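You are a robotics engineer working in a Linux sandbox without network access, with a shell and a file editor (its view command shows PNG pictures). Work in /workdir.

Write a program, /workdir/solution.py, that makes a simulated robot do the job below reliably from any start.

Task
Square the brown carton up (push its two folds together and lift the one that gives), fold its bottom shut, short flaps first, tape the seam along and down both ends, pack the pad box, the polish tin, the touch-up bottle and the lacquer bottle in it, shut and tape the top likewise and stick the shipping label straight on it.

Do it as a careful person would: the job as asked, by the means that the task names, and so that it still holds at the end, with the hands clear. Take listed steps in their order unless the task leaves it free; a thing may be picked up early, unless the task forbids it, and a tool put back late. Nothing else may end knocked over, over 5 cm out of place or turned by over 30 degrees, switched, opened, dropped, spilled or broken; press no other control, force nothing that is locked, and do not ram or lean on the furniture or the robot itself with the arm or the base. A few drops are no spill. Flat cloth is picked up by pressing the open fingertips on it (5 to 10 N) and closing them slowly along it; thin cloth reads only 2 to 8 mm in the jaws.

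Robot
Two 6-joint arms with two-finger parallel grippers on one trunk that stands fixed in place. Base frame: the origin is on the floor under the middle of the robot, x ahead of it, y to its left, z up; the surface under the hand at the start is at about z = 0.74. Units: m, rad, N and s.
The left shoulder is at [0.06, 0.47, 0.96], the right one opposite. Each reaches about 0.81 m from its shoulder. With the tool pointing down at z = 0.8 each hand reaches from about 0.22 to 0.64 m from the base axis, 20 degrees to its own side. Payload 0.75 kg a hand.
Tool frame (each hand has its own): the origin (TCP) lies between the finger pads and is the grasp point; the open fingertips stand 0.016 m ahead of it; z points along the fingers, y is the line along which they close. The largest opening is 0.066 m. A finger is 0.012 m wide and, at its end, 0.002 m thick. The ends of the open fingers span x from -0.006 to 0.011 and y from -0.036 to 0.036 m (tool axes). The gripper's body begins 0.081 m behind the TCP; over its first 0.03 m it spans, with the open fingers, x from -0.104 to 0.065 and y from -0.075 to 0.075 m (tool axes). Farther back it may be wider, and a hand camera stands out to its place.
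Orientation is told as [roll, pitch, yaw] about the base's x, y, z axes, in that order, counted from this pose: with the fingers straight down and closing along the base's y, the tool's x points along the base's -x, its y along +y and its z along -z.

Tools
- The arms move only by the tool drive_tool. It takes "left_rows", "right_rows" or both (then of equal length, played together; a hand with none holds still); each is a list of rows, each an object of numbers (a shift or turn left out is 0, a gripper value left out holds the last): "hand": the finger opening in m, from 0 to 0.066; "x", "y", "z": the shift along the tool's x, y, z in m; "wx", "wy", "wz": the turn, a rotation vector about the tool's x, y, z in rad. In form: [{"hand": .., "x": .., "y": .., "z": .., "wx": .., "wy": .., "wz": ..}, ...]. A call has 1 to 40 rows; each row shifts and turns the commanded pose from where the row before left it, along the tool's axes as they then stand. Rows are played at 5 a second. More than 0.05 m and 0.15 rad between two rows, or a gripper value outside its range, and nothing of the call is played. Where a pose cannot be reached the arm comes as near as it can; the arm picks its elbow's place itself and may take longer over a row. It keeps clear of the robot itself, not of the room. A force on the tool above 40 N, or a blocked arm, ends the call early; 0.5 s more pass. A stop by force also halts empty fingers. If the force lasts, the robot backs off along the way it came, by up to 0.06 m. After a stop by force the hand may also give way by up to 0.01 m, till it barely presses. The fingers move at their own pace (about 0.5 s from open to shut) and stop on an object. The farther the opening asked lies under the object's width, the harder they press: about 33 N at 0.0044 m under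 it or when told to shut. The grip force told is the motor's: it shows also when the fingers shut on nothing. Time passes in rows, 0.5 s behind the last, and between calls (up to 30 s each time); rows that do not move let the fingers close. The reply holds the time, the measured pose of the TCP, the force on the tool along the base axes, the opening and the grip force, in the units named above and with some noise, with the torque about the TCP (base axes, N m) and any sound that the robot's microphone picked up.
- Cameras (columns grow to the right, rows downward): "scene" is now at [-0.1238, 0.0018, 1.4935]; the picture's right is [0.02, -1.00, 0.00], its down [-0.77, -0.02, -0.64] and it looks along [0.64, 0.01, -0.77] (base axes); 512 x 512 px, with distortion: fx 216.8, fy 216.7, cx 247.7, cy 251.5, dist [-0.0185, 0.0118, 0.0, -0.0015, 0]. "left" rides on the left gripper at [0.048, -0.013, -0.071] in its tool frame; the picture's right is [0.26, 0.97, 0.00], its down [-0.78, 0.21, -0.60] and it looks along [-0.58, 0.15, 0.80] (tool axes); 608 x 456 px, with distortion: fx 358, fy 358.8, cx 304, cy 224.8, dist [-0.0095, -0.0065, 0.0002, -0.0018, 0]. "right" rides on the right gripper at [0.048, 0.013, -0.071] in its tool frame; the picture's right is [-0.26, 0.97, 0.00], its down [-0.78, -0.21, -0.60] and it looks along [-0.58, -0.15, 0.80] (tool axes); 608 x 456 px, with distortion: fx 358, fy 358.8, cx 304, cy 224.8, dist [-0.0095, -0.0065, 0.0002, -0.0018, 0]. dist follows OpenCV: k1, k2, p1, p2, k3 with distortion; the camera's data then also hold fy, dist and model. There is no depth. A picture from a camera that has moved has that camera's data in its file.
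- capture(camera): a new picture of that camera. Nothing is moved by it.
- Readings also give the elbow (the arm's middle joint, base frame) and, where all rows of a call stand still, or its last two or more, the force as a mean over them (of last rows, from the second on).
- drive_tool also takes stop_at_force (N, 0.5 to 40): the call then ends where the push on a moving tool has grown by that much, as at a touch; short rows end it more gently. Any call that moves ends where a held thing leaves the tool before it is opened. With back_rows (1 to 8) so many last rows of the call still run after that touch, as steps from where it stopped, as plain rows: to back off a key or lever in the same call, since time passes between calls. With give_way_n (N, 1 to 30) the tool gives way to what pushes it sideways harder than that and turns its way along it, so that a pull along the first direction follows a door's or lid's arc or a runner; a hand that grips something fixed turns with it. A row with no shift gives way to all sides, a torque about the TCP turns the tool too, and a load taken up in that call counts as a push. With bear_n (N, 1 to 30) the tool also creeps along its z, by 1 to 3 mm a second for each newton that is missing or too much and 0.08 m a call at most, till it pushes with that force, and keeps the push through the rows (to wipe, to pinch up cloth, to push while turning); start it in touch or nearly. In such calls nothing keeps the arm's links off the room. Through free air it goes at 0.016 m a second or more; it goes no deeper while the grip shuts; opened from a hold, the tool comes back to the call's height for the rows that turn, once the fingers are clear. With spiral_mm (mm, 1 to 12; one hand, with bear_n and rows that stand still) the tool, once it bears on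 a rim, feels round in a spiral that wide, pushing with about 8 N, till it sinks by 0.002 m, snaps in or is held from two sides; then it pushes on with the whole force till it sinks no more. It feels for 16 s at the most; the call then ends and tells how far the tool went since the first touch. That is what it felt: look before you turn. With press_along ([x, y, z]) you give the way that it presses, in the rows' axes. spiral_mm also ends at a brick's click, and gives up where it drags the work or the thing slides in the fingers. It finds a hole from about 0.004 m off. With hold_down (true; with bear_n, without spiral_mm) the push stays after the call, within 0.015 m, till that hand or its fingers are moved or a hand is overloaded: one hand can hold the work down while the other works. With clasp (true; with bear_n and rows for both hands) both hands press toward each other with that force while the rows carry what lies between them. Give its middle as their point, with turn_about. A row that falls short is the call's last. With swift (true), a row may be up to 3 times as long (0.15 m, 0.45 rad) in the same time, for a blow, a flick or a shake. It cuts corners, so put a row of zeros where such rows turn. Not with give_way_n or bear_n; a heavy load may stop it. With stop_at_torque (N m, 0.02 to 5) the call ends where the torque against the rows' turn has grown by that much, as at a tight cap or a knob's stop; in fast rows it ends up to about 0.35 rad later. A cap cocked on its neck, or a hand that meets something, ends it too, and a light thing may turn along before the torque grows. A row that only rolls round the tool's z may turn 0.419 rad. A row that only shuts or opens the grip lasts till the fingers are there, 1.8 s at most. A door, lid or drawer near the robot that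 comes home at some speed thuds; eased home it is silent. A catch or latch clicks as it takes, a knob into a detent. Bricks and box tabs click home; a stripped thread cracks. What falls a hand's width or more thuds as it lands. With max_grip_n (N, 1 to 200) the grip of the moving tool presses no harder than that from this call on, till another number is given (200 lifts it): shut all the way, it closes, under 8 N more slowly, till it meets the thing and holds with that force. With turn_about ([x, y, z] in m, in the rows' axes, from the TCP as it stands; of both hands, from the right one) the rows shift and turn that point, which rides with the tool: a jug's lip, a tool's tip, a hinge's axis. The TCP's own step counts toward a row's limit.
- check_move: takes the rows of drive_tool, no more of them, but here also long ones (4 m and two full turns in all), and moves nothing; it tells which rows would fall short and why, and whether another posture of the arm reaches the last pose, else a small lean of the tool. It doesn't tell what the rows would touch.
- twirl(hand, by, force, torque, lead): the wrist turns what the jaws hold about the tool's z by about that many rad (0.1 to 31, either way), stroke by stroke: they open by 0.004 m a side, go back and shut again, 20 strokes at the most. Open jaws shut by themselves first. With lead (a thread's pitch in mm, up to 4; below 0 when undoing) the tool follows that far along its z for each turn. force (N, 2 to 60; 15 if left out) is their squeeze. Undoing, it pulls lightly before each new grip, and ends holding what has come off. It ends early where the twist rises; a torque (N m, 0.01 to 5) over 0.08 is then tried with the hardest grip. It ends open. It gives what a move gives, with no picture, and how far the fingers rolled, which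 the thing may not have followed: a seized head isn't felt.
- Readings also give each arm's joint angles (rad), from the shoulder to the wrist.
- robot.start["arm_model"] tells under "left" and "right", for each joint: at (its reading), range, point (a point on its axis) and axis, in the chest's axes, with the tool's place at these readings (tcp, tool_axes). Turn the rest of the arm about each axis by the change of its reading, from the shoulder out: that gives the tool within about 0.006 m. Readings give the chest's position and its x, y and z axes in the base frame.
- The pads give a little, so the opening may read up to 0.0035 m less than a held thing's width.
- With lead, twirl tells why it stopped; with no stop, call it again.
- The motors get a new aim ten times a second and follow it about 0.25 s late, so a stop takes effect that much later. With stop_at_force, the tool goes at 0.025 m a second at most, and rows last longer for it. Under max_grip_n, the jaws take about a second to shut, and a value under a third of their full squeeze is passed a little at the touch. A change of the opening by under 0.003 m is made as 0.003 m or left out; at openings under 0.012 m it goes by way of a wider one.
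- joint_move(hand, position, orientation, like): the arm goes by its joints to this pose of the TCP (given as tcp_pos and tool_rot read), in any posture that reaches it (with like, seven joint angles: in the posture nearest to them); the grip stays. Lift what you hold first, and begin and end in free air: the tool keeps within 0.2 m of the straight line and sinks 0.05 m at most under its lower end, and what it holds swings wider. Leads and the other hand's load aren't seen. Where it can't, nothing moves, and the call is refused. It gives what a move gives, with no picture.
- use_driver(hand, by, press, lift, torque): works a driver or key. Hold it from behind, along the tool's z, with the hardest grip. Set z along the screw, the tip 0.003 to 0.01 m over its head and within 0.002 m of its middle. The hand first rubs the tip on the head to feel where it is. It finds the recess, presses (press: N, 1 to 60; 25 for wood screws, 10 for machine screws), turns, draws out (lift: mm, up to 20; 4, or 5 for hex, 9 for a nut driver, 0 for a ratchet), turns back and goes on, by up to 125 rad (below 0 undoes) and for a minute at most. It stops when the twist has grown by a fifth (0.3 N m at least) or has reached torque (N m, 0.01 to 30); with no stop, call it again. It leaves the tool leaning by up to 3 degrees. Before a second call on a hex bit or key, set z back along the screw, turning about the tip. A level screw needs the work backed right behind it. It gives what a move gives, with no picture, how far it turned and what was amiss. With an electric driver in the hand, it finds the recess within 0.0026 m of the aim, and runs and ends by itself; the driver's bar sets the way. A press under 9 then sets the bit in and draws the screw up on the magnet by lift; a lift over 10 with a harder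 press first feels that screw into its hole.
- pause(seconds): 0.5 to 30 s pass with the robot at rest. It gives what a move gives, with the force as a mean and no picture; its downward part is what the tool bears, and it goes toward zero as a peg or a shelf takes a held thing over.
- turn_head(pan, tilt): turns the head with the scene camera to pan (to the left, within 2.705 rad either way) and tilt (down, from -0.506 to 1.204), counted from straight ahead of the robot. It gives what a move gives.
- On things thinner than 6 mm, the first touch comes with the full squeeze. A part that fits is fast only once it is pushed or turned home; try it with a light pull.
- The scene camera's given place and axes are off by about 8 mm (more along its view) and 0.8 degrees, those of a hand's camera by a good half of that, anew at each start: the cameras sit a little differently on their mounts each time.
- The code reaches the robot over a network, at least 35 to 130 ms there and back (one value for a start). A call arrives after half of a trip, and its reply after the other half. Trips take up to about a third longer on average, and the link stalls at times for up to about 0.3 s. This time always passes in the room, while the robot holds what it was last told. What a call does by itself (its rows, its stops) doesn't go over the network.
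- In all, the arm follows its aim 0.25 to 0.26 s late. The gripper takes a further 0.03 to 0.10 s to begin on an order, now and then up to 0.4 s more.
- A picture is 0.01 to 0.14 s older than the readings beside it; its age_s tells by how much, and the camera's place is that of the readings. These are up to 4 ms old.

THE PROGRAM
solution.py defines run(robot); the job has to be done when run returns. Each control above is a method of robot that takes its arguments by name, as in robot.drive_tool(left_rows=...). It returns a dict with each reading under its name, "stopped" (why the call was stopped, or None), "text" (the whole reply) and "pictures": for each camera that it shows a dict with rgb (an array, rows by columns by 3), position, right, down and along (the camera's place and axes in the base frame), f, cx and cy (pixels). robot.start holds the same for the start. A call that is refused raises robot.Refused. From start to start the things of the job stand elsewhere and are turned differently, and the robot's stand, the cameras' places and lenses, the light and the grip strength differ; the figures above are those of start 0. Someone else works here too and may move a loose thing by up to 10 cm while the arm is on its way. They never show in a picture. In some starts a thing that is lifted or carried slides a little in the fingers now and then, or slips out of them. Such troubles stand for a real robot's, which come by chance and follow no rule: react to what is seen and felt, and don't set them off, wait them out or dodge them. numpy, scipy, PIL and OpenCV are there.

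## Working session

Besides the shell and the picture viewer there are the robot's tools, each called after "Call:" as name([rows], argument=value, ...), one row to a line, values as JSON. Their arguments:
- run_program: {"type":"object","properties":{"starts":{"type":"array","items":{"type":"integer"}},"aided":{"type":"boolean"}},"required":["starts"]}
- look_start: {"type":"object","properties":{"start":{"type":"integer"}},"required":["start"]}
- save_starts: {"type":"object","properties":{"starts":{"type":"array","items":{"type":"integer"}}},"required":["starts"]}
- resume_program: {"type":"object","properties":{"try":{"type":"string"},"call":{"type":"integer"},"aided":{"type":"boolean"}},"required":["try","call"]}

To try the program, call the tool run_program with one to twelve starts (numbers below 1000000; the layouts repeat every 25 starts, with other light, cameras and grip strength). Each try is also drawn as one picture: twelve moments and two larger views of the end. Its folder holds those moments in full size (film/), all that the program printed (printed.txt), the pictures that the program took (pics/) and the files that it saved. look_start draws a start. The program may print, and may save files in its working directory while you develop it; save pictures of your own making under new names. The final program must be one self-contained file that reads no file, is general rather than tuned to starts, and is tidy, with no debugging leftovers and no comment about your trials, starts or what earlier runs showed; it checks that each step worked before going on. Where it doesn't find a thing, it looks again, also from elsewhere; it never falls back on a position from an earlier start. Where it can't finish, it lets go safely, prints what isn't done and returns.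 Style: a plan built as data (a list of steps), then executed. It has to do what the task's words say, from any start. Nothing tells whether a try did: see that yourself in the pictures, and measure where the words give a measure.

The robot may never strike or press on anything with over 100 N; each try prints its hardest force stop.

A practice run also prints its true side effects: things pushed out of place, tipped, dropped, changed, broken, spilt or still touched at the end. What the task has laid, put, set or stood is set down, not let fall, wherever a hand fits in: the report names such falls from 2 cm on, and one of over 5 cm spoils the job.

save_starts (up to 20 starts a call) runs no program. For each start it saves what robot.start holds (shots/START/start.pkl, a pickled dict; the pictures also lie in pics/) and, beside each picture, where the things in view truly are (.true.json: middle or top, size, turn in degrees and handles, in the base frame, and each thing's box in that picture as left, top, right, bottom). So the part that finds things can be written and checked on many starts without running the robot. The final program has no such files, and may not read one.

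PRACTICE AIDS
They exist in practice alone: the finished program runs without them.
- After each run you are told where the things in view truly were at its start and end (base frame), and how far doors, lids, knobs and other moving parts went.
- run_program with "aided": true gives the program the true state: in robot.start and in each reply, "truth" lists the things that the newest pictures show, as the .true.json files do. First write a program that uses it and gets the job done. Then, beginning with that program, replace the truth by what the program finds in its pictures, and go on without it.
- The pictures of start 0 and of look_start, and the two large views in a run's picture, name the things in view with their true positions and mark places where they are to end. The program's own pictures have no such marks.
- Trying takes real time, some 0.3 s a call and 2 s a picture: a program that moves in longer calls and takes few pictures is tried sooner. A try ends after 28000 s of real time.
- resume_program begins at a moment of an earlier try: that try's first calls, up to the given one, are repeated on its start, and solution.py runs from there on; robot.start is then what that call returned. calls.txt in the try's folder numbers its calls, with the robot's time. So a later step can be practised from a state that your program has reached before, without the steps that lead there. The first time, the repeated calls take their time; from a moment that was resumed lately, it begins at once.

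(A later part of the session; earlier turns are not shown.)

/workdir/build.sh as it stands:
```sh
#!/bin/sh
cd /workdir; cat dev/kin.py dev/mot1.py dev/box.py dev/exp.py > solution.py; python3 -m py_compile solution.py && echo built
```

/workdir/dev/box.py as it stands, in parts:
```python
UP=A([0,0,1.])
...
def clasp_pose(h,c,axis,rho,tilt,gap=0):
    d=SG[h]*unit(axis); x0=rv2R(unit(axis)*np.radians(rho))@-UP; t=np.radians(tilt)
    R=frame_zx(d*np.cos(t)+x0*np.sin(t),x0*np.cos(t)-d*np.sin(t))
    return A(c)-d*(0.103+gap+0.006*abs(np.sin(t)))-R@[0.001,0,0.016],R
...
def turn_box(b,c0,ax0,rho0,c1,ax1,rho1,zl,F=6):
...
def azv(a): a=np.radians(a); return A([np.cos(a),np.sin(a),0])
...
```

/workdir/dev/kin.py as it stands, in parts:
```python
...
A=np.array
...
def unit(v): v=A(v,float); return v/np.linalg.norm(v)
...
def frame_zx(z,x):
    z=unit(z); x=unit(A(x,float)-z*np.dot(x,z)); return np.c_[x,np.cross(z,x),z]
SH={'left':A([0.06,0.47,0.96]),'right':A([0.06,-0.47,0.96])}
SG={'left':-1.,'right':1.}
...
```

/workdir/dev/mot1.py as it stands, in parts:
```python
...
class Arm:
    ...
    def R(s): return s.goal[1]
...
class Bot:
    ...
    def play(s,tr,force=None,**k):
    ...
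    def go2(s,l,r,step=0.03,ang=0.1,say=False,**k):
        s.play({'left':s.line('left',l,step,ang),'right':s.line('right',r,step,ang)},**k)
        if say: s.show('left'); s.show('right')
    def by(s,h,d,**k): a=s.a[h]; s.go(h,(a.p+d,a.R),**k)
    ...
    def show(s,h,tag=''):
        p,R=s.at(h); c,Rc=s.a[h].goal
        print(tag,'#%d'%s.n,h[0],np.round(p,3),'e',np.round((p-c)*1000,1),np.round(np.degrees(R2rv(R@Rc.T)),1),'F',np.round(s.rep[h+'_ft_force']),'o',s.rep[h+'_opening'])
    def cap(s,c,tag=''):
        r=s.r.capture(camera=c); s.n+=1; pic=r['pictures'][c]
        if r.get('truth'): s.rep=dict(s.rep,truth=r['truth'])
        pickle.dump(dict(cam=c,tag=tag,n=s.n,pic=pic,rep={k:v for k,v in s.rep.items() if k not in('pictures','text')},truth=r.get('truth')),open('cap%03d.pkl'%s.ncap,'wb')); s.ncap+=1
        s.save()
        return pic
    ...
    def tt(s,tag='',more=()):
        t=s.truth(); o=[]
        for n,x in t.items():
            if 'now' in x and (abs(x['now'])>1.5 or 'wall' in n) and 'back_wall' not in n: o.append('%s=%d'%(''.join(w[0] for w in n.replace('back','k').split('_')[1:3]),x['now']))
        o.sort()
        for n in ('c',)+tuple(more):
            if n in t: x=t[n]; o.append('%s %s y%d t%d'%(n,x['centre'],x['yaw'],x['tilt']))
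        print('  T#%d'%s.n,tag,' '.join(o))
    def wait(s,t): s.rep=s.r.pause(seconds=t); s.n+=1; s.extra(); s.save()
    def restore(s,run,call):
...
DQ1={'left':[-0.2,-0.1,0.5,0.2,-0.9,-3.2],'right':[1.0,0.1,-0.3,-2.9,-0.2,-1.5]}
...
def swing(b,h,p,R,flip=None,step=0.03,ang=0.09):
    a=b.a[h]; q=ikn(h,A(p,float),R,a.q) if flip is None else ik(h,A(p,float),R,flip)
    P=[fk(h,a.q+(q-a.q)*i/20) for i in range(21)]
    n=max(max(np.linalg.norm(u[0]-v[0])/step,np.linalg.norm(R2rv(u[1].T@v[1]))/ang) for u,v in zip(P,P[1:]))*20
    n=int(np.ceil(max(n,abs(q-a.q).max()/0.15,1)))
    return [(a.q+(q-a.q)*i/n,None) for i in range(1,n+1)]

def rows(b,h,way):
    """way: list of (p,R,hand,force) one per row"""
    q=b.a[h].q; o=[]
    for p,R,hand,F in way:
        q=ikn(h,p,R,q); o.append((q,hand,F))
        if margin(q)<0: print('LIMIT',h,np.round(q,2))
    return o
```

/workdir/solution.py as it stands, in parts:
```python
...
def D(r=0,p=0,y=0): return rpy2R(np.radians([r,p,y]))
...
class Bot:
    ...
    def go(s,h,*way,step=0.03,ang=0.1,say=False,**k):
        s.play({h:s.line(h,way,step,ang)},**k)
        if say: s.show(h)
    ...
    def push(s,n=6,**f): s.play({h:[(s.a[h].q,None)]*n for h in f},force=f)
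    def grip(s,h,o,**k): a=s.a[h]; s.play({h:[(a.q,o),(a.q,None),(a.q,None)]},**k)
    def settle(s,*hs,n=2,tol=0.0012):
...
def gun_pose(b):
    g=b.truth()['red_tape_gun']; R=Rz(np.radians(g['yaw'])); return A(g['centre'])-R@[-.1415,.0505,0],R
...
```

Call:
resume_program(try="032_start1", call=46, aided=true)

```text
start 1: the program ran to its end; ended at 202 s after 14 calls; force stops 0; side effects: parcel back is still touched; picture: runs/035_start1/film.png
truly, at the start (base frame, m): brown carton middle [0.363, 0.145, 0.742], turned -90.0 degrees; pad box middle [0.604, 0.056, 0.754], turned 46.0 degrees; brown carton inside top [0.318, 0.145, 0.813], turned -90.0 degrees; polish tin middle [0.437, -0.235, 0.753], turned 12.0 degrees; touch-up bottle middle [0.598, -0.302, 0.777], turned -30.0 degrees; lacquer bottle middle [0.612, -0.198, 0.777], turned -174.0 degrees; shipping label middle [0.576, 0.24, 0.815], turned -90.0 degrees; brown carton back wall middle [0.363, 0.005, 0.751], turned to 178.0 degrees (shut 90.0, open 0.0); brown carton back bottom flap middle [0.277, 0.005, 0.751], turned to 0.0 degrees (shut 90.0, open 0.0); brown carton left bottom flap middle [0.28, 0.175, 0.748], turned to 0.0 degrees (shut 90.0, open 0.0); brown carton back top flap middle [0.449, 0.005, 0.751], turned to 0.0 degrees (shut 90.0, open 0.0); brown carton left wall middle [0.363, 0.175, 0.748], turned to 2.0 degrees (shut 90.0, open 0.0); brown carton front bottom flap middle [0.277, 0.145, 0.742], turned to 0.0 degrees (shut 90.0, open 0.0); brown carton left top flap middle [0.445, 0.175, 0.748], turned to 0.0 degrees (shut 90.0, open 0.0); brown carton front top flap middle [0.449, 0.145, 0.742], turned to 0.0 degrees (shut 90.0, open 0.0);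 red tape gun middle [0.406, 0.384, 0.769], turned 2.0 degrees
truly, at the end (base frame, m): pad box middle [0.604, 0.056, 0.754], turned 46.0 degrees; polish tin middle [0.437, -0.235, 0.753], turned 12.0 degrees; touch-up bottle middle [0.598, -0.302, 0.777], turned -30.0 degrees; lacquer bottle middle [0.612, -0.198, 0.777], turned -174.0 degrees; shipping label middle [0.576, 0.24, 0.815], turned -90.0 degrees; brown carton right wall middle [0.364, -0.012, 0.818], turned to 89.3 degrees (shut 90.0, open 0.0); brown carton back wall middle [0.354, 0.089, 0.889], turned to 90.7 degrees (shut 90.0, open 0.0); brown carton right bottom flap middle [0.282, -0.015, 0.811], turned to -0.0 degrees (shut 90.0, open 0.0); brown carton back bottom flap middle [0.268, 0.086, 0.882], turned to 0.0 degrees (shut 90.0, open 0.0); brown carton right top flap middle [0.446, -0.009, 0.824], turned to -0.0 degrees (shut 90.0, open 0.0); brown carton back top flap middle [0.44, 0.092, 0.896], turned to 0.0 degrees (shut 90.0, open 0.0); brown carton front bottom flap middle [0.28, 0.088, 0.742], turned to 4.6 degrees (shut 90.0, open 0.0); brown carton left wall middle [0.356, 0.192, 0.818], turned to 89.3 degrees (shut 90.0, open 0.0); brown carton left bottom flap middle [0.274, 0.189, 0.811], turned to 0.0 degrees (shut 90.0, open 0.0); brown carton left top flap middle [0.438, 0.195, 0.824], turned to 0.0 degrees (shut 90.0, open 0.0); red tape gun middle [0.406, 0.384, 0.769], turned 2.0 degrees
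truly, parts that move: brown carton back wall turns from 90 (shut) to 0 (open) degrees: 178 at the start, 84.4 to 178 on the way, 90.7 at the end; brown carton back bottom flap turns from 90 (shut) to 0 (open) degrees: 0 at the start, 0 to 0 on the way, 0 at the end; brown carton left bottom flap turns from 90 (shut) to 0 (open) degrees: 0 at the start, 0 to 0 on the way, 0 at the end; brown carton back top flap turns from 90 (shut) to 0 (open) degrees: 0 at the start, 0 to 0 on the way, 0 at the end; brown carton left wall turns from 90 (shut) to 0 (open) degrees: 2 at the start, 2 to 95.6 on the way, 89.3 at the end; brown carton front bottom flap turns from 90 (shut) to 0 (open) degrees: 0 at the start, 0 to 4.6 on the way, 4.6 at the end; brown carton left top flap turns from 90 (shut) to 0 (open) degrees: 0 at the start, 0 to 0 on the way, 0 at the end; brown carton front top flap turns from 90 (shut) to 0 (open) degrees: 0 at the start, 0 to 0 on the way, 0 at the end
 #49 r [0.338 0.005 0.904] e [-1.6  4.1  2.9] [ 0.7 -0.2  0.3] F [ 7. 11. 14.] o 0.0
  T#49  lw=91 rw=91 c [0.355, 0.093, 0.742] y-89 t0
 #50 r [0.339 0.005 0.904] e [-7.3  4.1  3. ] [0.1 0.4 0.7] F [ -9. -10.   7.] o 0.0
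[  3.3   2.4 -11.2]
  T#50  lw=91 rw=91 c [0.355, 0.093, 0.742] y-89 t0
 #51 r [0.339 0.008 0.904] e [-13.1   7.3   2.8] [0.1 0.4 1. ] F [-11. -11.   8.] o 0.0
[  4.1   1.  -10.8]
  T#51  lw=92 rw=92 c [0.356, 0.093, 0.742] y-89 t0
 #52 r [0.342 0.011 0.904] e [-16.3   9.6   2.6] [0.1 0.4 1.6] F [-11. -10.   7.] o 0.0
[ 4.9  0.6 -9.6]
  T#52  lw=94 rw=94 c [0.358, 0.092, 0.742] y-89 t0
 #53 r [0.347 0.012 0.904] e [-17.4  11.2   2.3] [0.2 0.4 1.8] F [-12. -11.   7.] o 0.0
[ 4.9 -0.1 -8.2]
  T#53  lw=95 rw=95 c [0.362, 0.092, 0.742] y-88 t0
 #54 r [0.352 0.013 0.904] e [-18.4  11.8   2.3] [0.  0.4 1.8] F [-13. -11.   8.] o 0.0
[ 5.5  0.4 -7.6]
  T#54  lw=95 rw=95 c [0.366, 0.091, 0.742] y-88 t0
 #56 r [0.352 0.007 0.904] e [-10.    5.4   3. ] [-0.1  0.   1.2] F [ 9. 15.  4.] o 0.0
[  3.8   1.6 -10.6]
  T#56  lw=93 rw=93 c [0.366, 0.091, 0.742] y-88 t0
 #57 r [0.352 0.003 0.905] e [-2.1  1.6  3.1] [-0.  -0.2  0.7] F [11. 16.  5.] o 0.0
[  2.1   2.3 -10.2]
  T#57  lw=91 rw=91 c [0.366, 0.091, 0.742] y-88 t0
 #58 r [ 0.351 -0.001  0.905] e [ 4.8 -2.1  3.4] [-0.  -0.5 -0.1] F [12. 14.  5.] o 0.0
[  0.3   2.4 -10.6]
  T#58  lw=90 rw=90 c [0.366, 0.091, 0.742] y-88 t0
 #59 r [ 0.346 -0.004  0.906] e [ 8.3 -4.7  4.2] [ 0.  -0.7 -0.6] F [12. 12.  6.] o 0.0
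[ -0.5   2.9 -12.9]
  T#59  fb=2 lw=89 rw=89 c [0.366, 0.091, 0.744] y-88 t2
 #60 r [ 0.34  -0.003  0.907] e [ 9.7 -4.4  5.4] [ 0.2 -0.8 -0.6] F [11. 13.  4.] o 0.0
[ -0.6   3.3 -13.5]
  T#60  fb=4 lw=89 rw=89 c [0.366, 0.091, 0.746] y-88 t5
```

```bash
cd /workdir; cat > dev/exp.py <<'EOF'
def run(robot):
    b=Bot(robot,DQ1); b.restore('033',50)
    c0=A([.355,.094,.83]); ax=azv(91)
    def both(way,o):
        b.play({h:rows(b,h,[(*clasp_pose(h,c,ax,r,t,g),o,SG[h]*unit(ax)*f) for c,r,t,g,f in way]) for h in SH})
    both([(c0,45,30,0,3),(c0,45,30,0,0),(c0,45,30,0.01,0)],0.066)
    r0,t0=45,30
    for r,t,o in ((45,30,0),(10,10,0),(10,10,0.066),(10,30,0.066)):
        both([(c0,r0+(r-r0)*k,t0+(t-t0)*k,0.012,0) for k in np.linspace(0,1,8)],o); r0,t0=r,t
        both([(c0,r,t,g,f) for g,f in ((0.006,0),(0,0),(0,2),(0,4),(0,6),(0,6))],o); b.tt((r,t,o))
        both([(c0+UP*z,r,t,0,6) for z in (0.003,0.006,0.009,0.012)],o); b.show('left'); b.show('right'); b.tt('up'); b.cap('scene')
        both([(c0+UP*z,r,t,0,6) for z in (0.008,0.004,0)]+[(c0,r,t,0,3),(c0,r,t,0,0),(c0,r,t,0.012,0)],o); b.tt('down')
EOF
./build.sh
```

```text
built
```

Call:
resume_program(try="033_start1", call=50, aided=true)

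```text
start 1: the program ran to its end; ended at 227 s after 21 calls; force stops 0; side effects: none; picture: runs/036_start1/film.png
truly, at the start (base frame, m): brown carton middle [0.363, 0.145, 0.742], turned -90.0 degrees; pad box middle [0.604, 0.056, 0.754], turned 46.0 degrees; brown carton inside top [0.318, 0.145, 0.813], turned -90.0 degrees; polish tin middle [0.437, -0.235, 0.753], turned 12.0 degrees; touch-up bottle middle [0.598, -0.302, 0.777], turned -30.0 degrees; lacquer bottle middle [0.612, -0.198, 0.777], turned -174.0 degrees; shipping label middle [0.576, 0.24, 0.815], turned -90.0 degrees; brown carton back wall middle [0.363, 0.005, 0.751], turned to 178.0 degrees (shut 90.0, open 0.0); brown carton back bottom flap middle [0.277, 0.005, 0.751], turned to 0.0 degrees (shut 90.0, open 0.0); brown carton left bottom flap middle [0.28, 0.175, 0.748], turned to 0.0 degrees (shut 90.0, open 0.0); brown carton back top flap middle [0.449, 0.005, 0.751], turned to 0.0 degrees (shut 90.0, open 0.0); brown carton left wall middle [0.363, 0.175, 0.748], turned to 2.0 degrees (shut 90.0, open 0.0); brown carton front bottom flap middle [0.277, 0.145, 0.742], turned to 0.0 degrees (shut 90.0, open 0.0); brown carton left top flap middle [0.445, 0.175, 0.748], turned to 0.0 degrees (shut 90.0, open 0.0); brown carton front top flap middle [0.449, 0.145, 0.742], turned to 0.0 degrees (shut 90.0, open 0.0); red tape gun middle [0.406, 0.384, 0.769], turned 2.0 degrees
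truly, at the end (base frame, m): brown carton middle [0.353, 0.127, 0.742], turned -92.0 degrees; pad box middle [0.604, 0.056, 0.754], turned 46.0 degrees; polish tin middle [0.437, -0.235, 0.753], turned 12.0 degrees; touch-up bottle middle [0.598, -0.302, 0.777], turned -30.0 degrees; lacquer bottle middle [0.612, -0.198, 0.777], turned -174.0 degrees; shipping label middle [0.576, 0.24, 0.815], turned -90.0 degrees; brown carton left wall middle [0.356, 0.205, 0.81], turned to 69.8 degrees (shut 90.0, open 0.0); brown carton right wall middle [0.348, 0.002, 0.809], turned to 69.8 degrees (shut 90.0, open 0.0); brown carton right top flap middle [0.43, -0.002, 0.809], turned to -0.0 degrees (shut 90.0, open 0.0); brown carton left bottom flap middle [0.274, 0.208, 0.81], turned to 0.0 degrees (shut 90.0, open 0.0); brown carton left top flap middle [0.439, 0.202, 0.81], turned to 0.0 degrees (shut 90.0, open 0.0); brown carton right bottom flap middle [0.266, 0.005, 0.809], turned to -0.0 degrees (shut 90.0, open 0.0); brown carton back wall middle [0.351, 0.079, 0.877], turned to 110.2 degrees (shut 90.0, open 0.0); brown carton back top flap middle [0.437, 0.076, 0.877], turned to 0.0 degrees (shut 90.0, open 0.0); brown carton back bottom flap middle [0.265, 0.083, 0.877], turned to 0.0 degrees (shut 90.0, open 0.0); brown carton front bottom flap middle [0.267, 0.131, 0.742], turned to 0.8 degrees (shut 90.0, open 0.0)
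truly, parts that move: brown carton back wall turns from 90 (shut) to 0 (open) degrees: 178 at the start, 89.1 to 178 on the way, 110.2 at the end; brown carton back bottom flap turns from 90 (shut) to 0 (open) degrees: 0 at the start, 0 to 0 on the way, 0 at the end; brown carton left bottom flap turns from 90 (shut) to 0 (open) degrees: 0 at the start, 0 to 0 on the way, 0 at the end; brown carton back top flap turns from 90 (shut) to 0 (open) degrees: 0 at the start, 0 to 0 on the way, 0 at the end; brown carton left wall turns from 90 (shut) to 0 (open) degrees: 2 at the start, 2 to 90.9 on the way, 69.8 at the end; brown carton front bottom flap turns from 90 (shut) to 0 (open) degrees: 0 at the start, 0 to 0.8 on the way, 0.8 at the end; brown carton left top flap turns from 90 (shut) to 0 (open) degrees: 0 at the start, 0 to 0 on the way, 0 at the end; brown carton front top flap turns from 90 (shut) to 0 (open) degrees: 0 at the start, 0 to 0 on the way, 0 at the end
  T#53 (45, 30, 0) lw=89 rw=89 c [0.355, 0.095, 0.742] y-89 t0
 #54 l [0.356 0.208 0.851] e [-3.4 -5.2  2.6] [-0.  -0.2 -0.7] F [ 8. -1. -9.] o 0.0
 #54 r [ 0.358 -0.019  0.849] e [-5.7  6.   0.6] [ 0.2 -0.5  0.6] F [11.  7. -9.] o 0.0
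  T#54 up lw=68 rw=68 c [0.354, 0.108, 0.763] y-90 t12
  T#56 down lw=69 rw=69 c [0.354, 0.127, 0.742] y-90 t0
  T#58 (10, 10, 0) lw=69 rw=69 c [0.357, 0.125, 0.742] y-90 t0
 #59 l [0.354 0.214 0.847] e [0.5 0.7 1.1] [ 0.2 -0.2  0.2] F [  6.   5. -12.] o 0.0
 #59 r [ 0.36  -0.027  0.843] e [ 1.8 -1.  -3.1] [-0.3 -0.2 -0.2] F [  8.   0. -12.] o 0.0
  T#59 up lw=80 rw=80 c [0.356, 0.111, 0.75] y-90 t1
  T#61 down lw=80 rw=80 c [0.355, 0.11, 0.742] y-90 t0
  T#63 (10, 10, 0.066) lw=80 rw=80 c [0.356, 0.11, 0.742] y-91 t0
 #64 l [0.354 0.215 0.845] e [ 0.1  1.8 -0.7] [0.1 0.3 0.2] F [  5.   5. -11.] o 0.066
 #64 r [ 0.357 -0.025  0.843] e [-0.9  0.3 -2.6] [-0.4  0.   0.3] F [  8.  -1. -11.] o 0.0658
  T#64 up lw=81 rw=81 c [0.356, 0.109, 0.751] y-90 t1
  T#66 down lw=80 rw=80 c [0.356, 0.109, 0.742] y-90 t0
  T#68 (10, 30, 0.066) lw=74 rw=74 c [0.356, 0.109, 0.75] y-90 t5
 #69 l [0.354 0.209 0.854] e [-0.6 -4.5  2.9] [-0.3 -0.5 -0.3] F [ 7. -1. -9.] o 0.0658
 #69 r [ 0.354 -0.021  0.853] e [-5.   4.8  2.2] [ 0.  -0.1  0.6] F [  7.   4. -10.] o 0.0658
  T#69 up lw=68 rw=68 c [0.356, 0.111, 0.76] y-90 t10
  T#71 down lw=69 rw=69 c [0.353, 0.127, 0.742] y-92 t0
```

```bash
cd /workdir
sed -i 's/^def tilt_for(rho).*/def tilt_for(rho): return np.interp(rho,[0,90,180],[8,0,-8])/' dev/box.py
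cat > dev/exp.py <<'EOF'
def run(robot):
    b=Bot(robot,DQ1); b.restore('032',46)
    b.by('right',[0,-0.06,0.03])
    turn_box(b,A([.355,.093,.84]),azv(91),10,A([.36+.027,.05,.86]),azv(90),100,0.93,F=5)
    b.wait(3); b.tt('later')
EOF
./build.sh
```

```text
built
```

Call:
resume_program(try="032_start1", call=46, aided=true)

```text
start 1: the program ran to its end; ended at 212 s after 13 calls; force stops 0; side effects: none; picture: runs/037_start1/film.png
truly, at the start (base frame, m): brown carton middle [0.363, 0.145, 0.742], turned -90.0 degrees; pad box middle [0.604, 0.056, 0.754], turned 46.0 degrees; brown carton inside top [0.318, 0.145, 0.813], turned -90.0 degrees; polish tin middle [0.437, -0.235, 0.753], turned 12.0 degrees; touch-up bottle middle [0.598, -0.302, 0.777], turned -30.0 degrees; lacquer bottle middle [0.612, -0.198, 0.777], turned -174.0 degrees; shipping label middle [0.576, 0.24, 0.815], turned -90.0 degrees; brown carton back wall middle [0.363, 0.005, 0.751], turned to 178.0 degrees (shut 90.0, open 0.0); brown carton back bottom flap middle [0.277, 0.005, 0.751], turned to 0.0 degrees (shut 90.0, open 0.0); brown carton left bottom flap middle [0.28, 0.175, 0.748], turned to 0.0 degrees (shut 90.0, open 0.0); brown carton back top flap middle [0.449, 0.005, 0.751], turned to 0.0 degrees (shut 90.0, open 0.0); brown carton left wall middle [0.363, 0.175, 0.748], turned to 2.0 degrees (shut 90.0, open 0.0); brown carton front bottom flap middle [0.277, 0.145, 0.742], turned to 0.0 degrees (shut 90.0, open 0.0); brown carton left top flap middle [0.445, 0.175, 0.748], turned to 0.0 degrees (shut 90.0, open 0.0); brown carton front top flap middle [0.449, 0.145, 0.742], turned to 0.0 degrees (shut 90.0, open 0.0); red tape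 gun middle [0.406, 0.384, 0.769], turned 2.0 degrees
truly, at the end (base frame, m): brown carton middle [0.293, 0.051, 0.861], turned -89.0 degrees; pad box middle [0.604, 0.056, 0.754], turned 46.0 degrees; brown carton inside top [0.365, 0.052, 0.906], turned -89.0 degrees; polish tin middle [0.437, -0.235, 0.753], turned 12.0 degrees; touch-up bottle middle [0.598, -0.302, 0.777], turned -30.0 degrees; lacquer bottle middle [0.612, -0.198, 0.777], turned -174.0 degrees; shipping label middle [0.576, 0.24, 0.815], turned -90.0 degrees; brown carton right bottom flap middle [0.366, -0.052, 0.944], turned to -0.0 degrees (shut 90.0, open 0.0); brown carton left bottom flap middle [0.363, 0.152, 0.944], turned to 0.0 degrees (shut 90.0, open 0.0); brown carton right wall middle [0.366, -0.052, 0.861], turned to 88.6 degrees (shut 90.0, open 0.0); brown carton left wall middle [0.363, 0.152, 0.861], turned to 88.6 degrees (shut 90.0, open 0.0); brown carton right top flap middle [0.366, -0.052, 0.779], turned to -0.0 degrees (shut 90.0, open 0.0); brown carton left top flap middle [0.363, 0.152, 0.779], turned to 0.0 degrees (shut 90.0, open 0.0); brown carton back bottom flap middle [0.436, 0.049, 0.948], turned to 0.0 degrees (shut 90.0, open 0.0); brown carton back wall middle [0.436, 0.049, 0.861], turned to 91.4 degrees (shut 90.0, open 0.0); brown carton front bottom flap middle [0.293, 0.051, 0.948], turned to 0.1 degrees (shut 90.0, open 0.0)
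truly, parts that move: brown carton back wall turns from 90 (shut) to 0 (open) degrees: 178 at the start, 89.1 to 178 on the way, 91.4 at the end; brown carton back bottom flap turns from 90 (shut) to 0 (open) degrees: 0 at the start, 0 to 0 on the way, 0 at the end; brown carton left bottom flap turns from 90 (shut) to 0 (open) degrees: 0 at the start, 0 to 0 on the way, 0 at the end; brown carton back top flap turns from 90 (shut) to 0 (open) degrees: 0 at the start, 0 to 0.1 on the way, 0.1 at the end; brown carton left wall turns from 90 (shut) to 0 (open) degrees: 2 at the start, 2 to 90.9 on the way, 88.6 at the end; brown carton front bottom flap turns from 90 (shut) to 0 (open) degrees: 0 at the start, 0 to 0.1 on the way, 0.1 at the end; brown carton left top flap turns from 90 (shut) to 0 (open) degrees: 0 at the start, 0 to 0 on the way, 0 at the end; brown carton front top flap turns from 90 (shut) to 0 (open) degrees: 0 at the start, 0 to 0 on the way, 0 at the end
 #49 l [0.355 0.214 0.842] e [ 1.5  1.3 -0.9] [ 0.4 -0.1  0.2] F [-3.  9.  4.] o 0.066
 #49 r [ 0.36  -0.028  0.841] e [ 2.  -1.2 -1.7] [-0.2  0.3 -0.5] F [ -8. -13.   9.] o 0.066
  T#50 clasped lw=89 rw=89 c [0.356, 0.093, 0.742] y-89 t0
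  T#52 lifted lw=85 rw=85 c [0.357, 0.102, 0.831] y-89 t0
 #53 l [0.388 0.171 0.928] e [ 0.7  2.2 -1.6] [0.4 0.1 0.5] F [-6. 10.  2.] o 0.066
 #53 r [ 0.391 -0.071  0.928] e [ 2.9 -1.6 -2.2] [-0.1  0.3 -0.4] F [ 8. -1. -8.] o 0.066
  T#54 turned lw=89 rw=89 c [0.291, 0.049, 0.927] y-89 t90
  T#56 down lw=88 rw=88 c [0.293, 0.051, 0.861] y-89 t90
  T#58 free lw=88 rw=88 c [0.293, 0.051, 0.861] y-89 t90
  T#59 later lw=88 rw=88 c [0.293, 0.051, 0.861] y-89 t90
```

```bash
cd /workdir
cat >> dev/box.py <<'EOF'
def short_pose(h,c,ax,al,r,lean,gap=0,F=0):
    d=SG[h]*ax; a=np.radians(al); l=np.radians(lean); w=d*np.sin(a)+UP*np.cos(a); n=-d*np.cos(a)+UP*np.sin(a)
    z=d*np.sin(l)-UP*np.cos(l); R=frame_zx(z,-d*np.cos(l)-UP*np.sin(l))
    t=c-d*0.1-0.003*UP+w*r+n*(0.003+gap+0.006*abs(n@R[:,0]))
    return t-R@[0.001,0,0.016],R,0.0,-n*F
EOF
cat > dev/exp.py <<'EOF'
def run(robot):
    b=Bot(robot,DQ1); b.restore('037',59); c=A([.3645,.0505,.9115]); ax=azv(91)
    def both(way): b.play({h:rows(b,h,[short_pose(h,c,ax,*w) for w in way]) for h in SH})
    def lean(a): return np.interp(a,[0,90,135],[55,30,15])
    b.play({h:[(q,0.0) for q,_ in swing(b,h,*short_pose(h,c,ax,0,0.05,55,0.03)[:2])] for h in SH}); b.cap('scene'); b.tt('ready')
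    both([(0,0.05,55,g) for g in (0.015,0.005)]+[(a,0.05,lean(a),0,min(a/30,1.5)) for a in range(0,46,5)]); b.show('left'); b.show('right'); b.cap('scene'); b.tt(45)
    both([(a,np.interp(a,[45,90],[0.05,0.04]),lean(a),0,1.5) for a in range(50,91,5)]); b.show('left'); b.show('right'); b.cap('scene'); b.tt(90)
    both([(90,0.04,30,g) for g in (0.01,0.02,0.04,0.06)]); b.cap('scene'); b.tt('off')
    both([(90,0.04,30,g) for g in (0.04,0.025,0.01,0)]+[(a,np.interp(a,[90,135],[0.04,0.03]),lean(a),0,1.5) for a in range(95,111,5)]); b.show('left'); b.show('right'); b.cap('scene'); b.tt(110)
    both([(a,np.interp(a,[90,135],[0.04,0.03]),lean(a),0,1.5) for a in range(115,136,5)]); b.show('left'); b.show('right'); b.cap('scene'); b.tt(135)
    b.go2([(b.L.p+[0,0.02,0.08],b.L.R)],[(b.Rt.p+[0,-0.02,0.08],b.Rt.R)],step=0.01); b.cap('scene'); b.tt('off')
EOF
./build.sh
```

```text
built
```

Call:
resume_program(try="037_start1", call=59, aided=true)

```text
start 1: the program ran to its end; ended at 231 s after 14 calls; force stops 0; side effects: none; picture: runs/038_start1/film.png
truly, at the start (base frame, m): brown carton middle [0.363, 0.145, 0.742], turned -90.0 degrees; pad box middle [0.604, 0.056, 0.754], turned 46.0 degrees; brown carton inside top [0.318, 0.145, 0.813], turned -90.0 degrees; polish tin middle [0.437, -0.235, 0.753], turned 12.0 degrees; touch-up bottle middle [0.598, -0.302, 0.777], turned -30.0 degrees; lacquer bottle middle [0.612, -0.198, 0.777], turned -174.0 degrees; shipping label middle [0.576, 0.24, 0.815], turned -90.0 degrees; brown carton back wall middle [0.363, 0.005, 0.751], turned to 178.0 degrees (shut 90.0, open 0.0); brown carton back bottom flap middle [0.277, 0.005, 0.751], turned to 0.0 degrees (shut 90.0, open 0.0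); brown carton left bottom flap middle [0.28, 0.175, 0.748], turned to 0.0 degrees (shut 90.0, open 0.0); brown carton back top flap middle [0.449, 0.005, 0.751], turned to 0.0 degrees (shut 90.0, open 0.0); brown carton left wall middle [0.363, 0.175, 0.748], turned to 2.0 degrees (shut 90.0, open 0.0); brown carton front bottom flap middle [0.277, 0.145, 0.742], turned to 0.0 degrees (shut 90.0, open 0.0); brown carton left top flap middle [0.445, 0.175, 0.748], turned to 0.0 degrees (shut 90.0, open 0.0); brown carton front top flap middle [0.449, 0.145, 0.742], turned to 0.0 degrees (shut 90.0, open 0.0); red tape gun middle [0.406, 0.384, 0.769], turned 2.0 degrees
truly, at the end (base frame, m): brown carton middle [0.288, 0.053, 0.861], turned -90.0 degrees; pad box middle [0.604, 0.056, 0.754], turned 46.0 degrees; brown carton inside top [0.36, 0.054, 0.906], turned -90.0 degrees; polish tin middle [0.437, -0.235, 0.753], turned 12.0 degrees; touch-up bottle middle [0.598, -0.302, 0.777], turned -30.0 degrees; lacquer bottle middle [0.612, -0.198, 0.777], turned -174.0 degrees; shipping label middle [0.576, 0.24, 0.815], turned -90.0 degrees; brown carton left bottom flap middle [0.359, 0.122, 0.925], turned to 62.0 degrees (shut 90.0, open 0.0); brown carton right bottom flap middle [0.361, -0.017, 0.921], turned to 69.5 degrees (shut 90.0, open 0.0); brown carton right wall middle [0.361, -0.05, 0.861], turned to 88.2 degrees (shut 90.0, open 0.0); brown carton back bottom flap middle [0.432, 0.05, 0.948], turned to 0.0 degrees (shut 90.0, open 0.0); brown carton front bottom flap middle [0.288, 0.053, 0.948], turned to 0.1 degrees (shut 90.0, open 0.0); brown carton left wall middle [0.359, 0.153, 0.861], turned to 88.2 degrees (shut 90.0, open 0.0); brown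 carton back wall middle [0.432, 0.05, 0.861], turned to 91.8 degrees (shut 90.0, open 0.0); brown carton right top flap middle [0.36, -0.05, 0.779], turned to -0.0 degrees (shut 90.0, open 0.0); brown carton left top flap middle [0.359, 0.153, 0.779], turned to 0.0 degrees (shut 90.0, open 0.0)
truly, parts that move: brown carton back wall turns from 90 (shut) to 0 (open) degrees: 178 at the start, 89.1 to 178 on the way, 91.8 at the end; brown carton back bottom flap turns from 90 (shut) to 0 (open) degrees: 0 at the start, 0 to 0 on the way, 0 at the end; brown carton left bottom flap turns from 90 (shut) to 0 (open) degrees: 0 at the start, 0 to 122 on the way, 62 at the end; brown carton back top flap turns from 90 (shut) to 0 (open) degrees: 0 at the start, 0 to 0.1 on the way, 0.1 at the end; brown carton left wall turns from 90 (shut) to 0 (open) degrees: 2 at the start, 2 to 90.9 on the way, 88.2 at the end; brown carton front bottom flap turns from 90 (shut) to 0 (open) degrees: 0 at the start, 0 to 0.1 on the way, 0.1 at the end; brown carton left top flap turns from 90 (shut) to 0 (open) degrees: 0 at the start, 0 to 0 on the way, 0 at the end; brown carton front top flap turns from 90 (shut) to 0 (open) degrees: 0 at the start, 0 to 0 on the way, 0 at the end
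  T#61 ready lw=88 rw=88 c [0.293, 0.051, 0.861] y-89 t90
 #62 l [0.368 0.132 0.959] e [5.2 4.9 0.2] [-0.2 -0.3  1.1] F [-7. 10.  2.] o 0.0
 #62 r [ 0.374 -0.033  0.957] e [ 8.5 -6.8 -1.2] [ 0.  -0.3 -1. ] F [ -9. -12.   1.] o 0.0
  T#63 45 lb=40 lw=88 rb=42 rw=88 c [0.293, 0.051, 0.861] y-89 t90
 #64 l [0.362 0.113 0.934] e [-0.9 -4.6  5.6] [-1.  -0.5 -0.1] F [-7.  4.  3.] o 0.0
 #64 r [ 0.368 -0.016  0.934] e [2.5 0.3 4.9] [ 1.  -0.5 -0.2] F [-6. -7.  3.] o 0.0
  T#65 90 lb=80 lw=88 rb=84 rw=88 c [0.287, 0.051, 0.861] y-89 t90
  T#67 off lb=39 lw=88 rb=41 rw=88 c [0.288, 0.053, 0.861] y-89 t90
 #68 l [0.363 0.115 0.924] e [-0.8 -4.7  5.6] [-0.8 -0.2 -0.1] F [-5.  2.  4.] o 0.0
 #68 r [ 0.363 -0.015  0.923] e [-2.9  4.4  4.6] [ 0.9 -0.6  0.3] F [-8. -6.  2.] o 0.0
  T#69 110 lb=95 lw=88 rb=102 rw=88 c [0.288, 0.053, 0.861] y-89 t90
 #70 l [0.368 0.129 0.914] e [5.3 2.  5.2] [-0.8  0.   1.6] F [-7.  9.  4.] o 0.0
 #70 r [ 0.374 -0.029  0.913] e [ 7.7 -3.5  4.6] [ 0.7 -0.5  0.2] F [ -9. -12.   3.] o 0.0
  T#71 135 lb=122 lw=88 rb=134 rw=88 c [0.291, 0.053, 0.861] y-90 t90
  T#73 off lb=62 lw=88 rb=69 rw=88 c [0.288, 0.053, 0.861] y-90 t90
```

```bash
cd /workdir
cat runs/016_start1/solution.py | sed -n '/^def run/,$p'; cat runs/021_start1/solution.py | sed -n '/^def run/,$p'
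```

```text
def run(robot):
    b=Bot(robot,DQ1)
    TG=(A([-0.187,0.0316,-0.003]),D(0,-30,0))
    def tool(p,R): return A(p)+R@TG[0],R@TG[1]
    o,G=gun_pose(b); p,R=tool(o,G)
    b.sync('right',[0.33,-0.2,1.0],D())
    b.sync('left',p+[0,0,0.15],R); b.grip('left',0.05)
    print(b.rep['left_joint angles'], b.L.q)
    b.go('left',(p+[0,0,0.04],R),step=0.02); b.settle('left'); b.cap('left','above')
    b.go('left',(p,R),step=0.01); b.settle('left'); b.show('left'); b.wait(1); b.show('left')
    print(b.rep['left_joint angles'], b.L.q)
    b.grip('left',0.0); b.show('left'); b.cap('left','gripped'); b.tt('',['red_tape_gun'])
    b.by('left',[0,0,0.08],step=0.01); b.wait(2); b.show('left'); b.cap('left','lifted'); b.tt('',['red_tape_gun'])
    print(b.L.q-b.qm('left'))
    b.cap('scene')
    b.wait(10); b.show('left'); b.cap('left','lifted'); b.tt('',['red_tape_gun'])
def run(robot):
    b=Bot(robot,DQ1); b.restore('019',48)
    t=A([0,1.,0]); Z=0.7665
    def g(y,dz,a): return tool([0.42,y,Z+dz],gunR(a,t))
    def st(tag):
        p,R=b.at('left'); print(tag,'roller',np.round(p+R@b.L.fpt,4),end=' '); b.show('left'); b.cap('right',tag)
    b.go('left',g(0.145,0.04,80),force=dict(left=[0,0,0]))
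    t=A([1.,0,0])
    def g(x,dz,a): return tool([x,0.175,Z+dz],gunR(a,t))
    b.play({'left':swing(b,'left',*g(0.375,0.04,65))}); b.go('left',g(0.375,0.015,65))
    b.go('right',([0.31,-0.06,0.80],b.Rt.R),force=dict(right=[0,0,0]))
    RR=D(0,-30,45); b.go('right',([0.30,0.04,0.80],RR),([0.30,0.04,0.77],RR)); b.go('right',([0.30,0.04,0.766],RR),force=dict(right=[0,0,-6]))
    b.go('left',g(0.375,-0.002,65),step=0.005); b.push(left=[0,0,-6]); st('wall')
    b.go('left',g(0.44,-0.002,65),step=0.005); st('flap')
    b.go('left',g(0.44,-0.002,110)); st('110')
    b.go('left',g(0.44,-0.002,128)); st('128')
    b.go('left',g(0.455,-0.002,128),step=0.004); st('128+')
    b.go('left',g(0.455,0.03,100),step=0.004,force=dict(left=[0,0,0])); st('up')
```

```bash
cd /workdir; cat >> dev/box.py <<'EOF'
def long_pose(h,c,ax,al,r,gap=0,F=0,lean=50,off=0.012):
    d=SG[h]*ax; e=SG[h]*np.cross(ax,UP); a=np.radians(al); l=np.radians(lean); w=e*np.sin(a)+UP*np.cos(a); n=-e*np.cos(a)+UP*np.sin(a)
    z=d*np.sin(l)-UP*np.cos(l); R=frame_zx(z,-d*np.cos(l)-UP*np.sin(l))
    t=c-e*0.07-d*off+w*r+n*(0.003+gap+0.006*abs(n@R[:,0])+0.004*abs(n@R[:,1]))
    return t-R@[0.001,0,0.016],R,0.0,-n*F
TG=(A([-0.187,0.0316,-0.003]),D(0,-39,0))
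def tool(p,R): return A(p)+R@TG[0],R@TG[1]
def pick_gun(b):
    o,G=gun_pose(b); p,R=o+G@TG[0],G@D(0,-30,0)
    b.play({'left':[(q,0.05) for q,_ in swing(b,'left',p+[0,0,0.15],R)]})
    b.go('left',(p+[0,0,0.04],R),step=0.02); b.go('left',(p,R),step=0.01); b.settle('left'); b.show('left')
    b.grip('left',0.0); b.show('left'); b.by('left',[0,0,0.08],step=0.01); b.wait(2)
    b.L.fpt=TG[1].T@-TG[0]; b.L.load=(0.35,TG[1].T@(A([-0.11,0.04,0])-TG[0])); b.by('left',[0,0,0.1]); b.show('left'); b.cap('scene'); b.tt('gun',['red_tape_gun'])
EOF
grep -n "load" runs/018_start1/solution.py | tail -3
cat > dev/exp.py <<'EOF'
def run(robot):
    b=Bot(robot,DQ1); b.restore('038',71); c=A([.3625,.052,.9115]); ax=azv(90.5)
    b.push(left=[0,0,0],right=[0,0,0],n=2); b.settle('left','right'); b.show('left'); b.show('right'); b.tt('135'); b.wait(15); b.tt('held')
    b.L.trim[:]=0; b.Rt.trim[:]=0
    b.go2([(b.L.p+[0,-0.01,0.03],b.L.R),(b.L.p+[0,0.02,0.12],b.L.R)],[(b.Rt.p+[0,0.01,0.03],b.Rt.R),(b.Rt.p+[0,-0.02,0.12],b.Rt.R)],step=0.015); b.cap('scene'); b.tt('off')
    def both(way): b.play({h:rows(b,h,[long_pose(h,c,ax,*w) for w in way]) for h in SH})
    pre={h:long_pose(h,c+0.06*UP,ax,0,0.05,0.02) for h in SH}
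    b.go2([pre['left'][:2]],[pre['right'][:2]]); b.go2([long_pose('left',c,ax,0,0.05,0.02)[:2]],[long_pose('right',c,ax,0,0.05,0.02)[:2]],step=0.02); b.cap('scene'); b.tt('ready')
    both([(0,0.05,0.008)]+[(a,0.05,0,min(a/30,1)) for a in range(0,46,5)]); b.show('left'); b.show('right'); b.cap('scene'); b.tt(45)
    both([(a,np.interp(a,[45,90],[0.05,0.045]),0,1+(a>85)*2) for a in range(50,91,5)]); b.settle('left','right'); b.show('left'); b.show('right'); b.cap('scene'); b.tt(90)
    b.wait(10); b.tt('held'); b.L.trim[:]=0; b.Rt.trim[:]=0
    both([(a,0.045,g,0) for a,g in ((80,0.002),(70,0.004),(60,0.006),(50,0.008),(45,0.02),(45,0.05))]); b.cap('scene'); b.tt('off')
    b.go2([(b.L.p+[0,0.1,0.06],b.L.R)],[(b.Rt.p+[0,-0.1,0.06],b.Rt.R)])
    pick_gun(b)
EOF
./build.sh
```

```text
73:        if s.load is not None: tau=tau-(grav(s.h,q,s.load)-g)
162:            m=pickle.load(f)
183:    b.L.load=(0.35,TG[1].T@(A([-0.11,0.05,0])-TG[0])); b.L.trim[:]=0
built
```

Call:
resume_program(try="038_start1", call=71, aided=true)

```text
start 1: the program crashed; ended at 260 s after 13 calls; force stops 0; side effects: parcel back bottom is still touched; parcel front bottom is still touched; picture: runs/039_start1/film.png
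truly, at the start (base frame, m): brown carton middle [0.363, 0.145, 0.742], turned -90.0 degrees; pad box middle [0.604, 0.056, 0.754], turned 46.0 degrees; brown carton inside top [0.318, 0.145, 0.813], turned -90.0 degrees; polish tin middle [0.437, -0.235, 0.753], turned 12.0 degrees; touch-up bottle middle [0.598, -0.302, 0.777], turned -30.0 degrees; lacquer bottle middle [0.612, -0.198, 0.777], turned -174.0 degrees; shipping label middle [0.576, 0.24, 0.815], turned -90.0 degrees; brown carton back wall middle [0.363, 0.005, 0.751], turned to 178.0 degrees (shut 90.0, open 0.0); brown carton back bottom flap middle [0.277, 0.005, 0.751], turned to 0.0 degrees (shut 90.0, open 0.0); brown carton left bottom flap middle [0.28, 0.175, 0.748], turned to 0.0 degrees (shut 90.0, open 0.0); brown carton back top flap middle [0.449, 0.005, 0.751], turned to 0.0 degrees (shut 90.0, open 0.0); brown carton left wall middle [0.363, 0.175, 0.748], turned to 2.0 degrees (shut 90.0, open 0.0); brown carton front bottom flap middle [0.277, 0.145, 0.742], turned to 0.0 degrees (shut 90.0, open 0.0); brown carton left top flap middle [0.445, 0.175, 0.748], turned to 0.0 degrees (shut 90.0, open 0.0); brown carton front top flap middle [0.449, 0.145, 0.742], turned to 0.0 degrees (shut 90.0, open 0.0); red tape gun middle [0.406, 0.384, 0.769], turned 2.0 degrees
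truly, at the end (base frame, m): brown carton middle [0.313, 0.033, 0.861], turned -67.0 degrees; pad box middle [0.604, 0.056, 0.754], turned 46.0 degrees; polish tin middle [0.437, -0.235, 0.753], turned 12.0 degrees; shipping label middle [0.576, 0.24, 0.815], turned -90.0 degrees; brown carton front bottom flap middle [0.321, 0.036, 0.947], turned to 13.2 degrees (shut 90.0, open 0.0); brown carton back bottom flap middle [0.433, 0.08, 0.944], turned to 24.1 degrees (shut 90.0, open 0.0); brown carton left bottom flap middle [0.354, 0.121, 0.914], turned to 80.2 degrees (shut 90.0, open 0.0); brown carton back wall middle [0.447, 0.086, 0.861], turned to 91.0 degrees (shut 90.0, open 0.0); brown carton right bottom flap middle [0.406, -0.002, 0.911], turned to 84.4 degrees (shut 90.0, open 0.0); brown carton left wall middle [0.341, 0.153, 0.861], turned to 89.0 degrees (shut 90.0, open 0.0); brown carton front top flap middle [0.31, 0.031, 0.775], turned to -4.9 degrees (shut 90.0, open 0.0); brown carton left top flap middle [0.341, 0.153, 0.779], turned to 0.0 degrees (shut 90.0, open 0.0); label feeder middle [0.614, 0.24, 0.777], turned -90.0 degrees; red tape gun middle [0.406, 0.384, 0.769], turned 2.0 degrees; carton leaflet middle [0.817, 0.06, 0.873], turned -90.0 degrees
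truly, parts that move: brown carton back wall turns from 90 (shut) to 0 (open) degrees: 178 at the start, 90.6 to 178 on the way, 91 at the end; brown carton back bottom flap turns from 90 (shut) to 0 (open) degrees: 0 at the start, 0 to 24.1 on the way, 24.1 at the end; brown carton left bottom flap turns from 90 (shut) to 0 (open) degrees: 0 at the start, 0 to 129.7 on the way, 80.2 at the end; brown carton back top flap turns from 90 (shut) to 0 (open) degrees: 0 at the start, 0 to 0 on the way, 0 at the end; brown carton left wall turns from 90 (shut) to 0 (open) degrees: 2 at the start, 2 to 89.4 on the way, 89 at the end; brown carton front bottom flap turns from 90 (shut) to 0 (open) degrees: 0 at the start, 0 to 13.2 on the way, 13.2 at the end; brown carton left top flap turns from 90 (shut) to 0 (open) degrees: 0 at the start, 0 to 0 on the way, 0 at the end; brown carton front top flap turns from 90 (shut) to 0 (open) degrees: 0 at the start, -4.9 to 4.8 on the way, -4.9 at the end
 #74 l [0.369 0.131 0.911] e [6.1 4.4 2.5] [-0.4 -0.2  0.8] F [-4. 16.  8.] o 0.0
 #74 r [ 0.372 -0.029  0.91 ] e [ 6.6 -3.   1.6] [ 0.3 -0.4 -0.2] F [ 9.  1. 11.] o 0.0
  T#74 135 lb=129 lw=88 rb=138 rw=88 c [0.291, 0.053, 0.862] y-90 t90
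  T#75 held lb=129 lw=88 rb=139 rw=88 c [0.291, 0.053, 0.862] y-90 t90
  T#77 off lb=78 lw=88 rb=84 rw=88 c [0.292, 0.054, 0.861] y-90 t90
  T#80 ready lb=78 lw=88 rb=84 rw=88 c [0.292, 0.054, 0.861] y-90 t90
 #81 l [0.425 0.091 0.974] e [21.3 15.  10.1] [-0.7 -1.9  2.9] F [19. -3.  4.] o 0.0
 #81 r [0.308 0.033 0.968] e [-14.    4.9   3.8] [ 0.3 -0.   1.8] F [-15. -15.   4.] o 0.0
  T#82 45 fb=13 kb=18 lb=78 lw=89 rb=84 rw=89 c [0.305, 0.029, 0.862] y-69 t90
Traceback (most recent call last):
  File "solution.py", line 238, in run
    both([(a,np.interp(a,[45,90],[0.05,0.045]),0,1+(a>85)*2) for a in range(50,91,5)]); b.settle('left','right'); b.show('left'); b.show('right'); b.cap('scene'); b.tt(90)
                                                                                        ~~~~~~~~^^^^^^^^^^^^^^^^
  File "solution.py", line 135, in settle
    s.play(tr)
    ~~~~~~^^^^
  File "solution.py", line 109, in play
    s.rep=s.r.drive_tool(**args,**k); s.n+=1; s.extra()
          ~~~~~~~~~~~~~~^^^^^^^^^^^^
Refused: row 1 steps farther than a row can; nothing moved
```

```bash
cd /workdir
cat > dev/exp.py <<'EOF'
def run(robot):
    b=Bot(robot,DQ1); b.restore('039',75); c=A([.3625,.053,.9115]); ax=azv(90.5)
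    b.L.trim[:]=0; b.Rt.trim[:]=0
    b.play({'left':rows(b,'left',[short_pose('left',c,ax,a,r,l,0,5) for a,r,l in ((135,0.03,15),(140,0.028,11),(145,0.026,7),(150,0.025,4),(155,0.025,2),(160,0.025,0))]),'right':rows(b,'right',[short_pose('right',c,ax,135,0.03,15+i*3,0,3) for i in range(4)])})
    b.show('left'); b.show('right'); b.tt('deep'); b.cap('scene')
    b.wait(30); b.tt('30'); b.wait(30); b.tt('60')
    for A_ in ((130,120,110),(100,95,90),(85,80,75),(70,65,60)):
        b.play({h:rows(b,h,[short_pose(h,c,ax,a,0.03,20,0.002,0) for a in A_]) for h in SH}); b.tt(A_[-1])
    b.go2([(b.L.p+[0,0.02,0.1],b.L.R)],[(b.Rt.p+[0,-0.02,0.1],b.Rt.R)],step=0.015); b.cap('scene'); b.tt('off'); b.wait(10); b.tt('later')
EOF
./build.sh
```

```text
built
```

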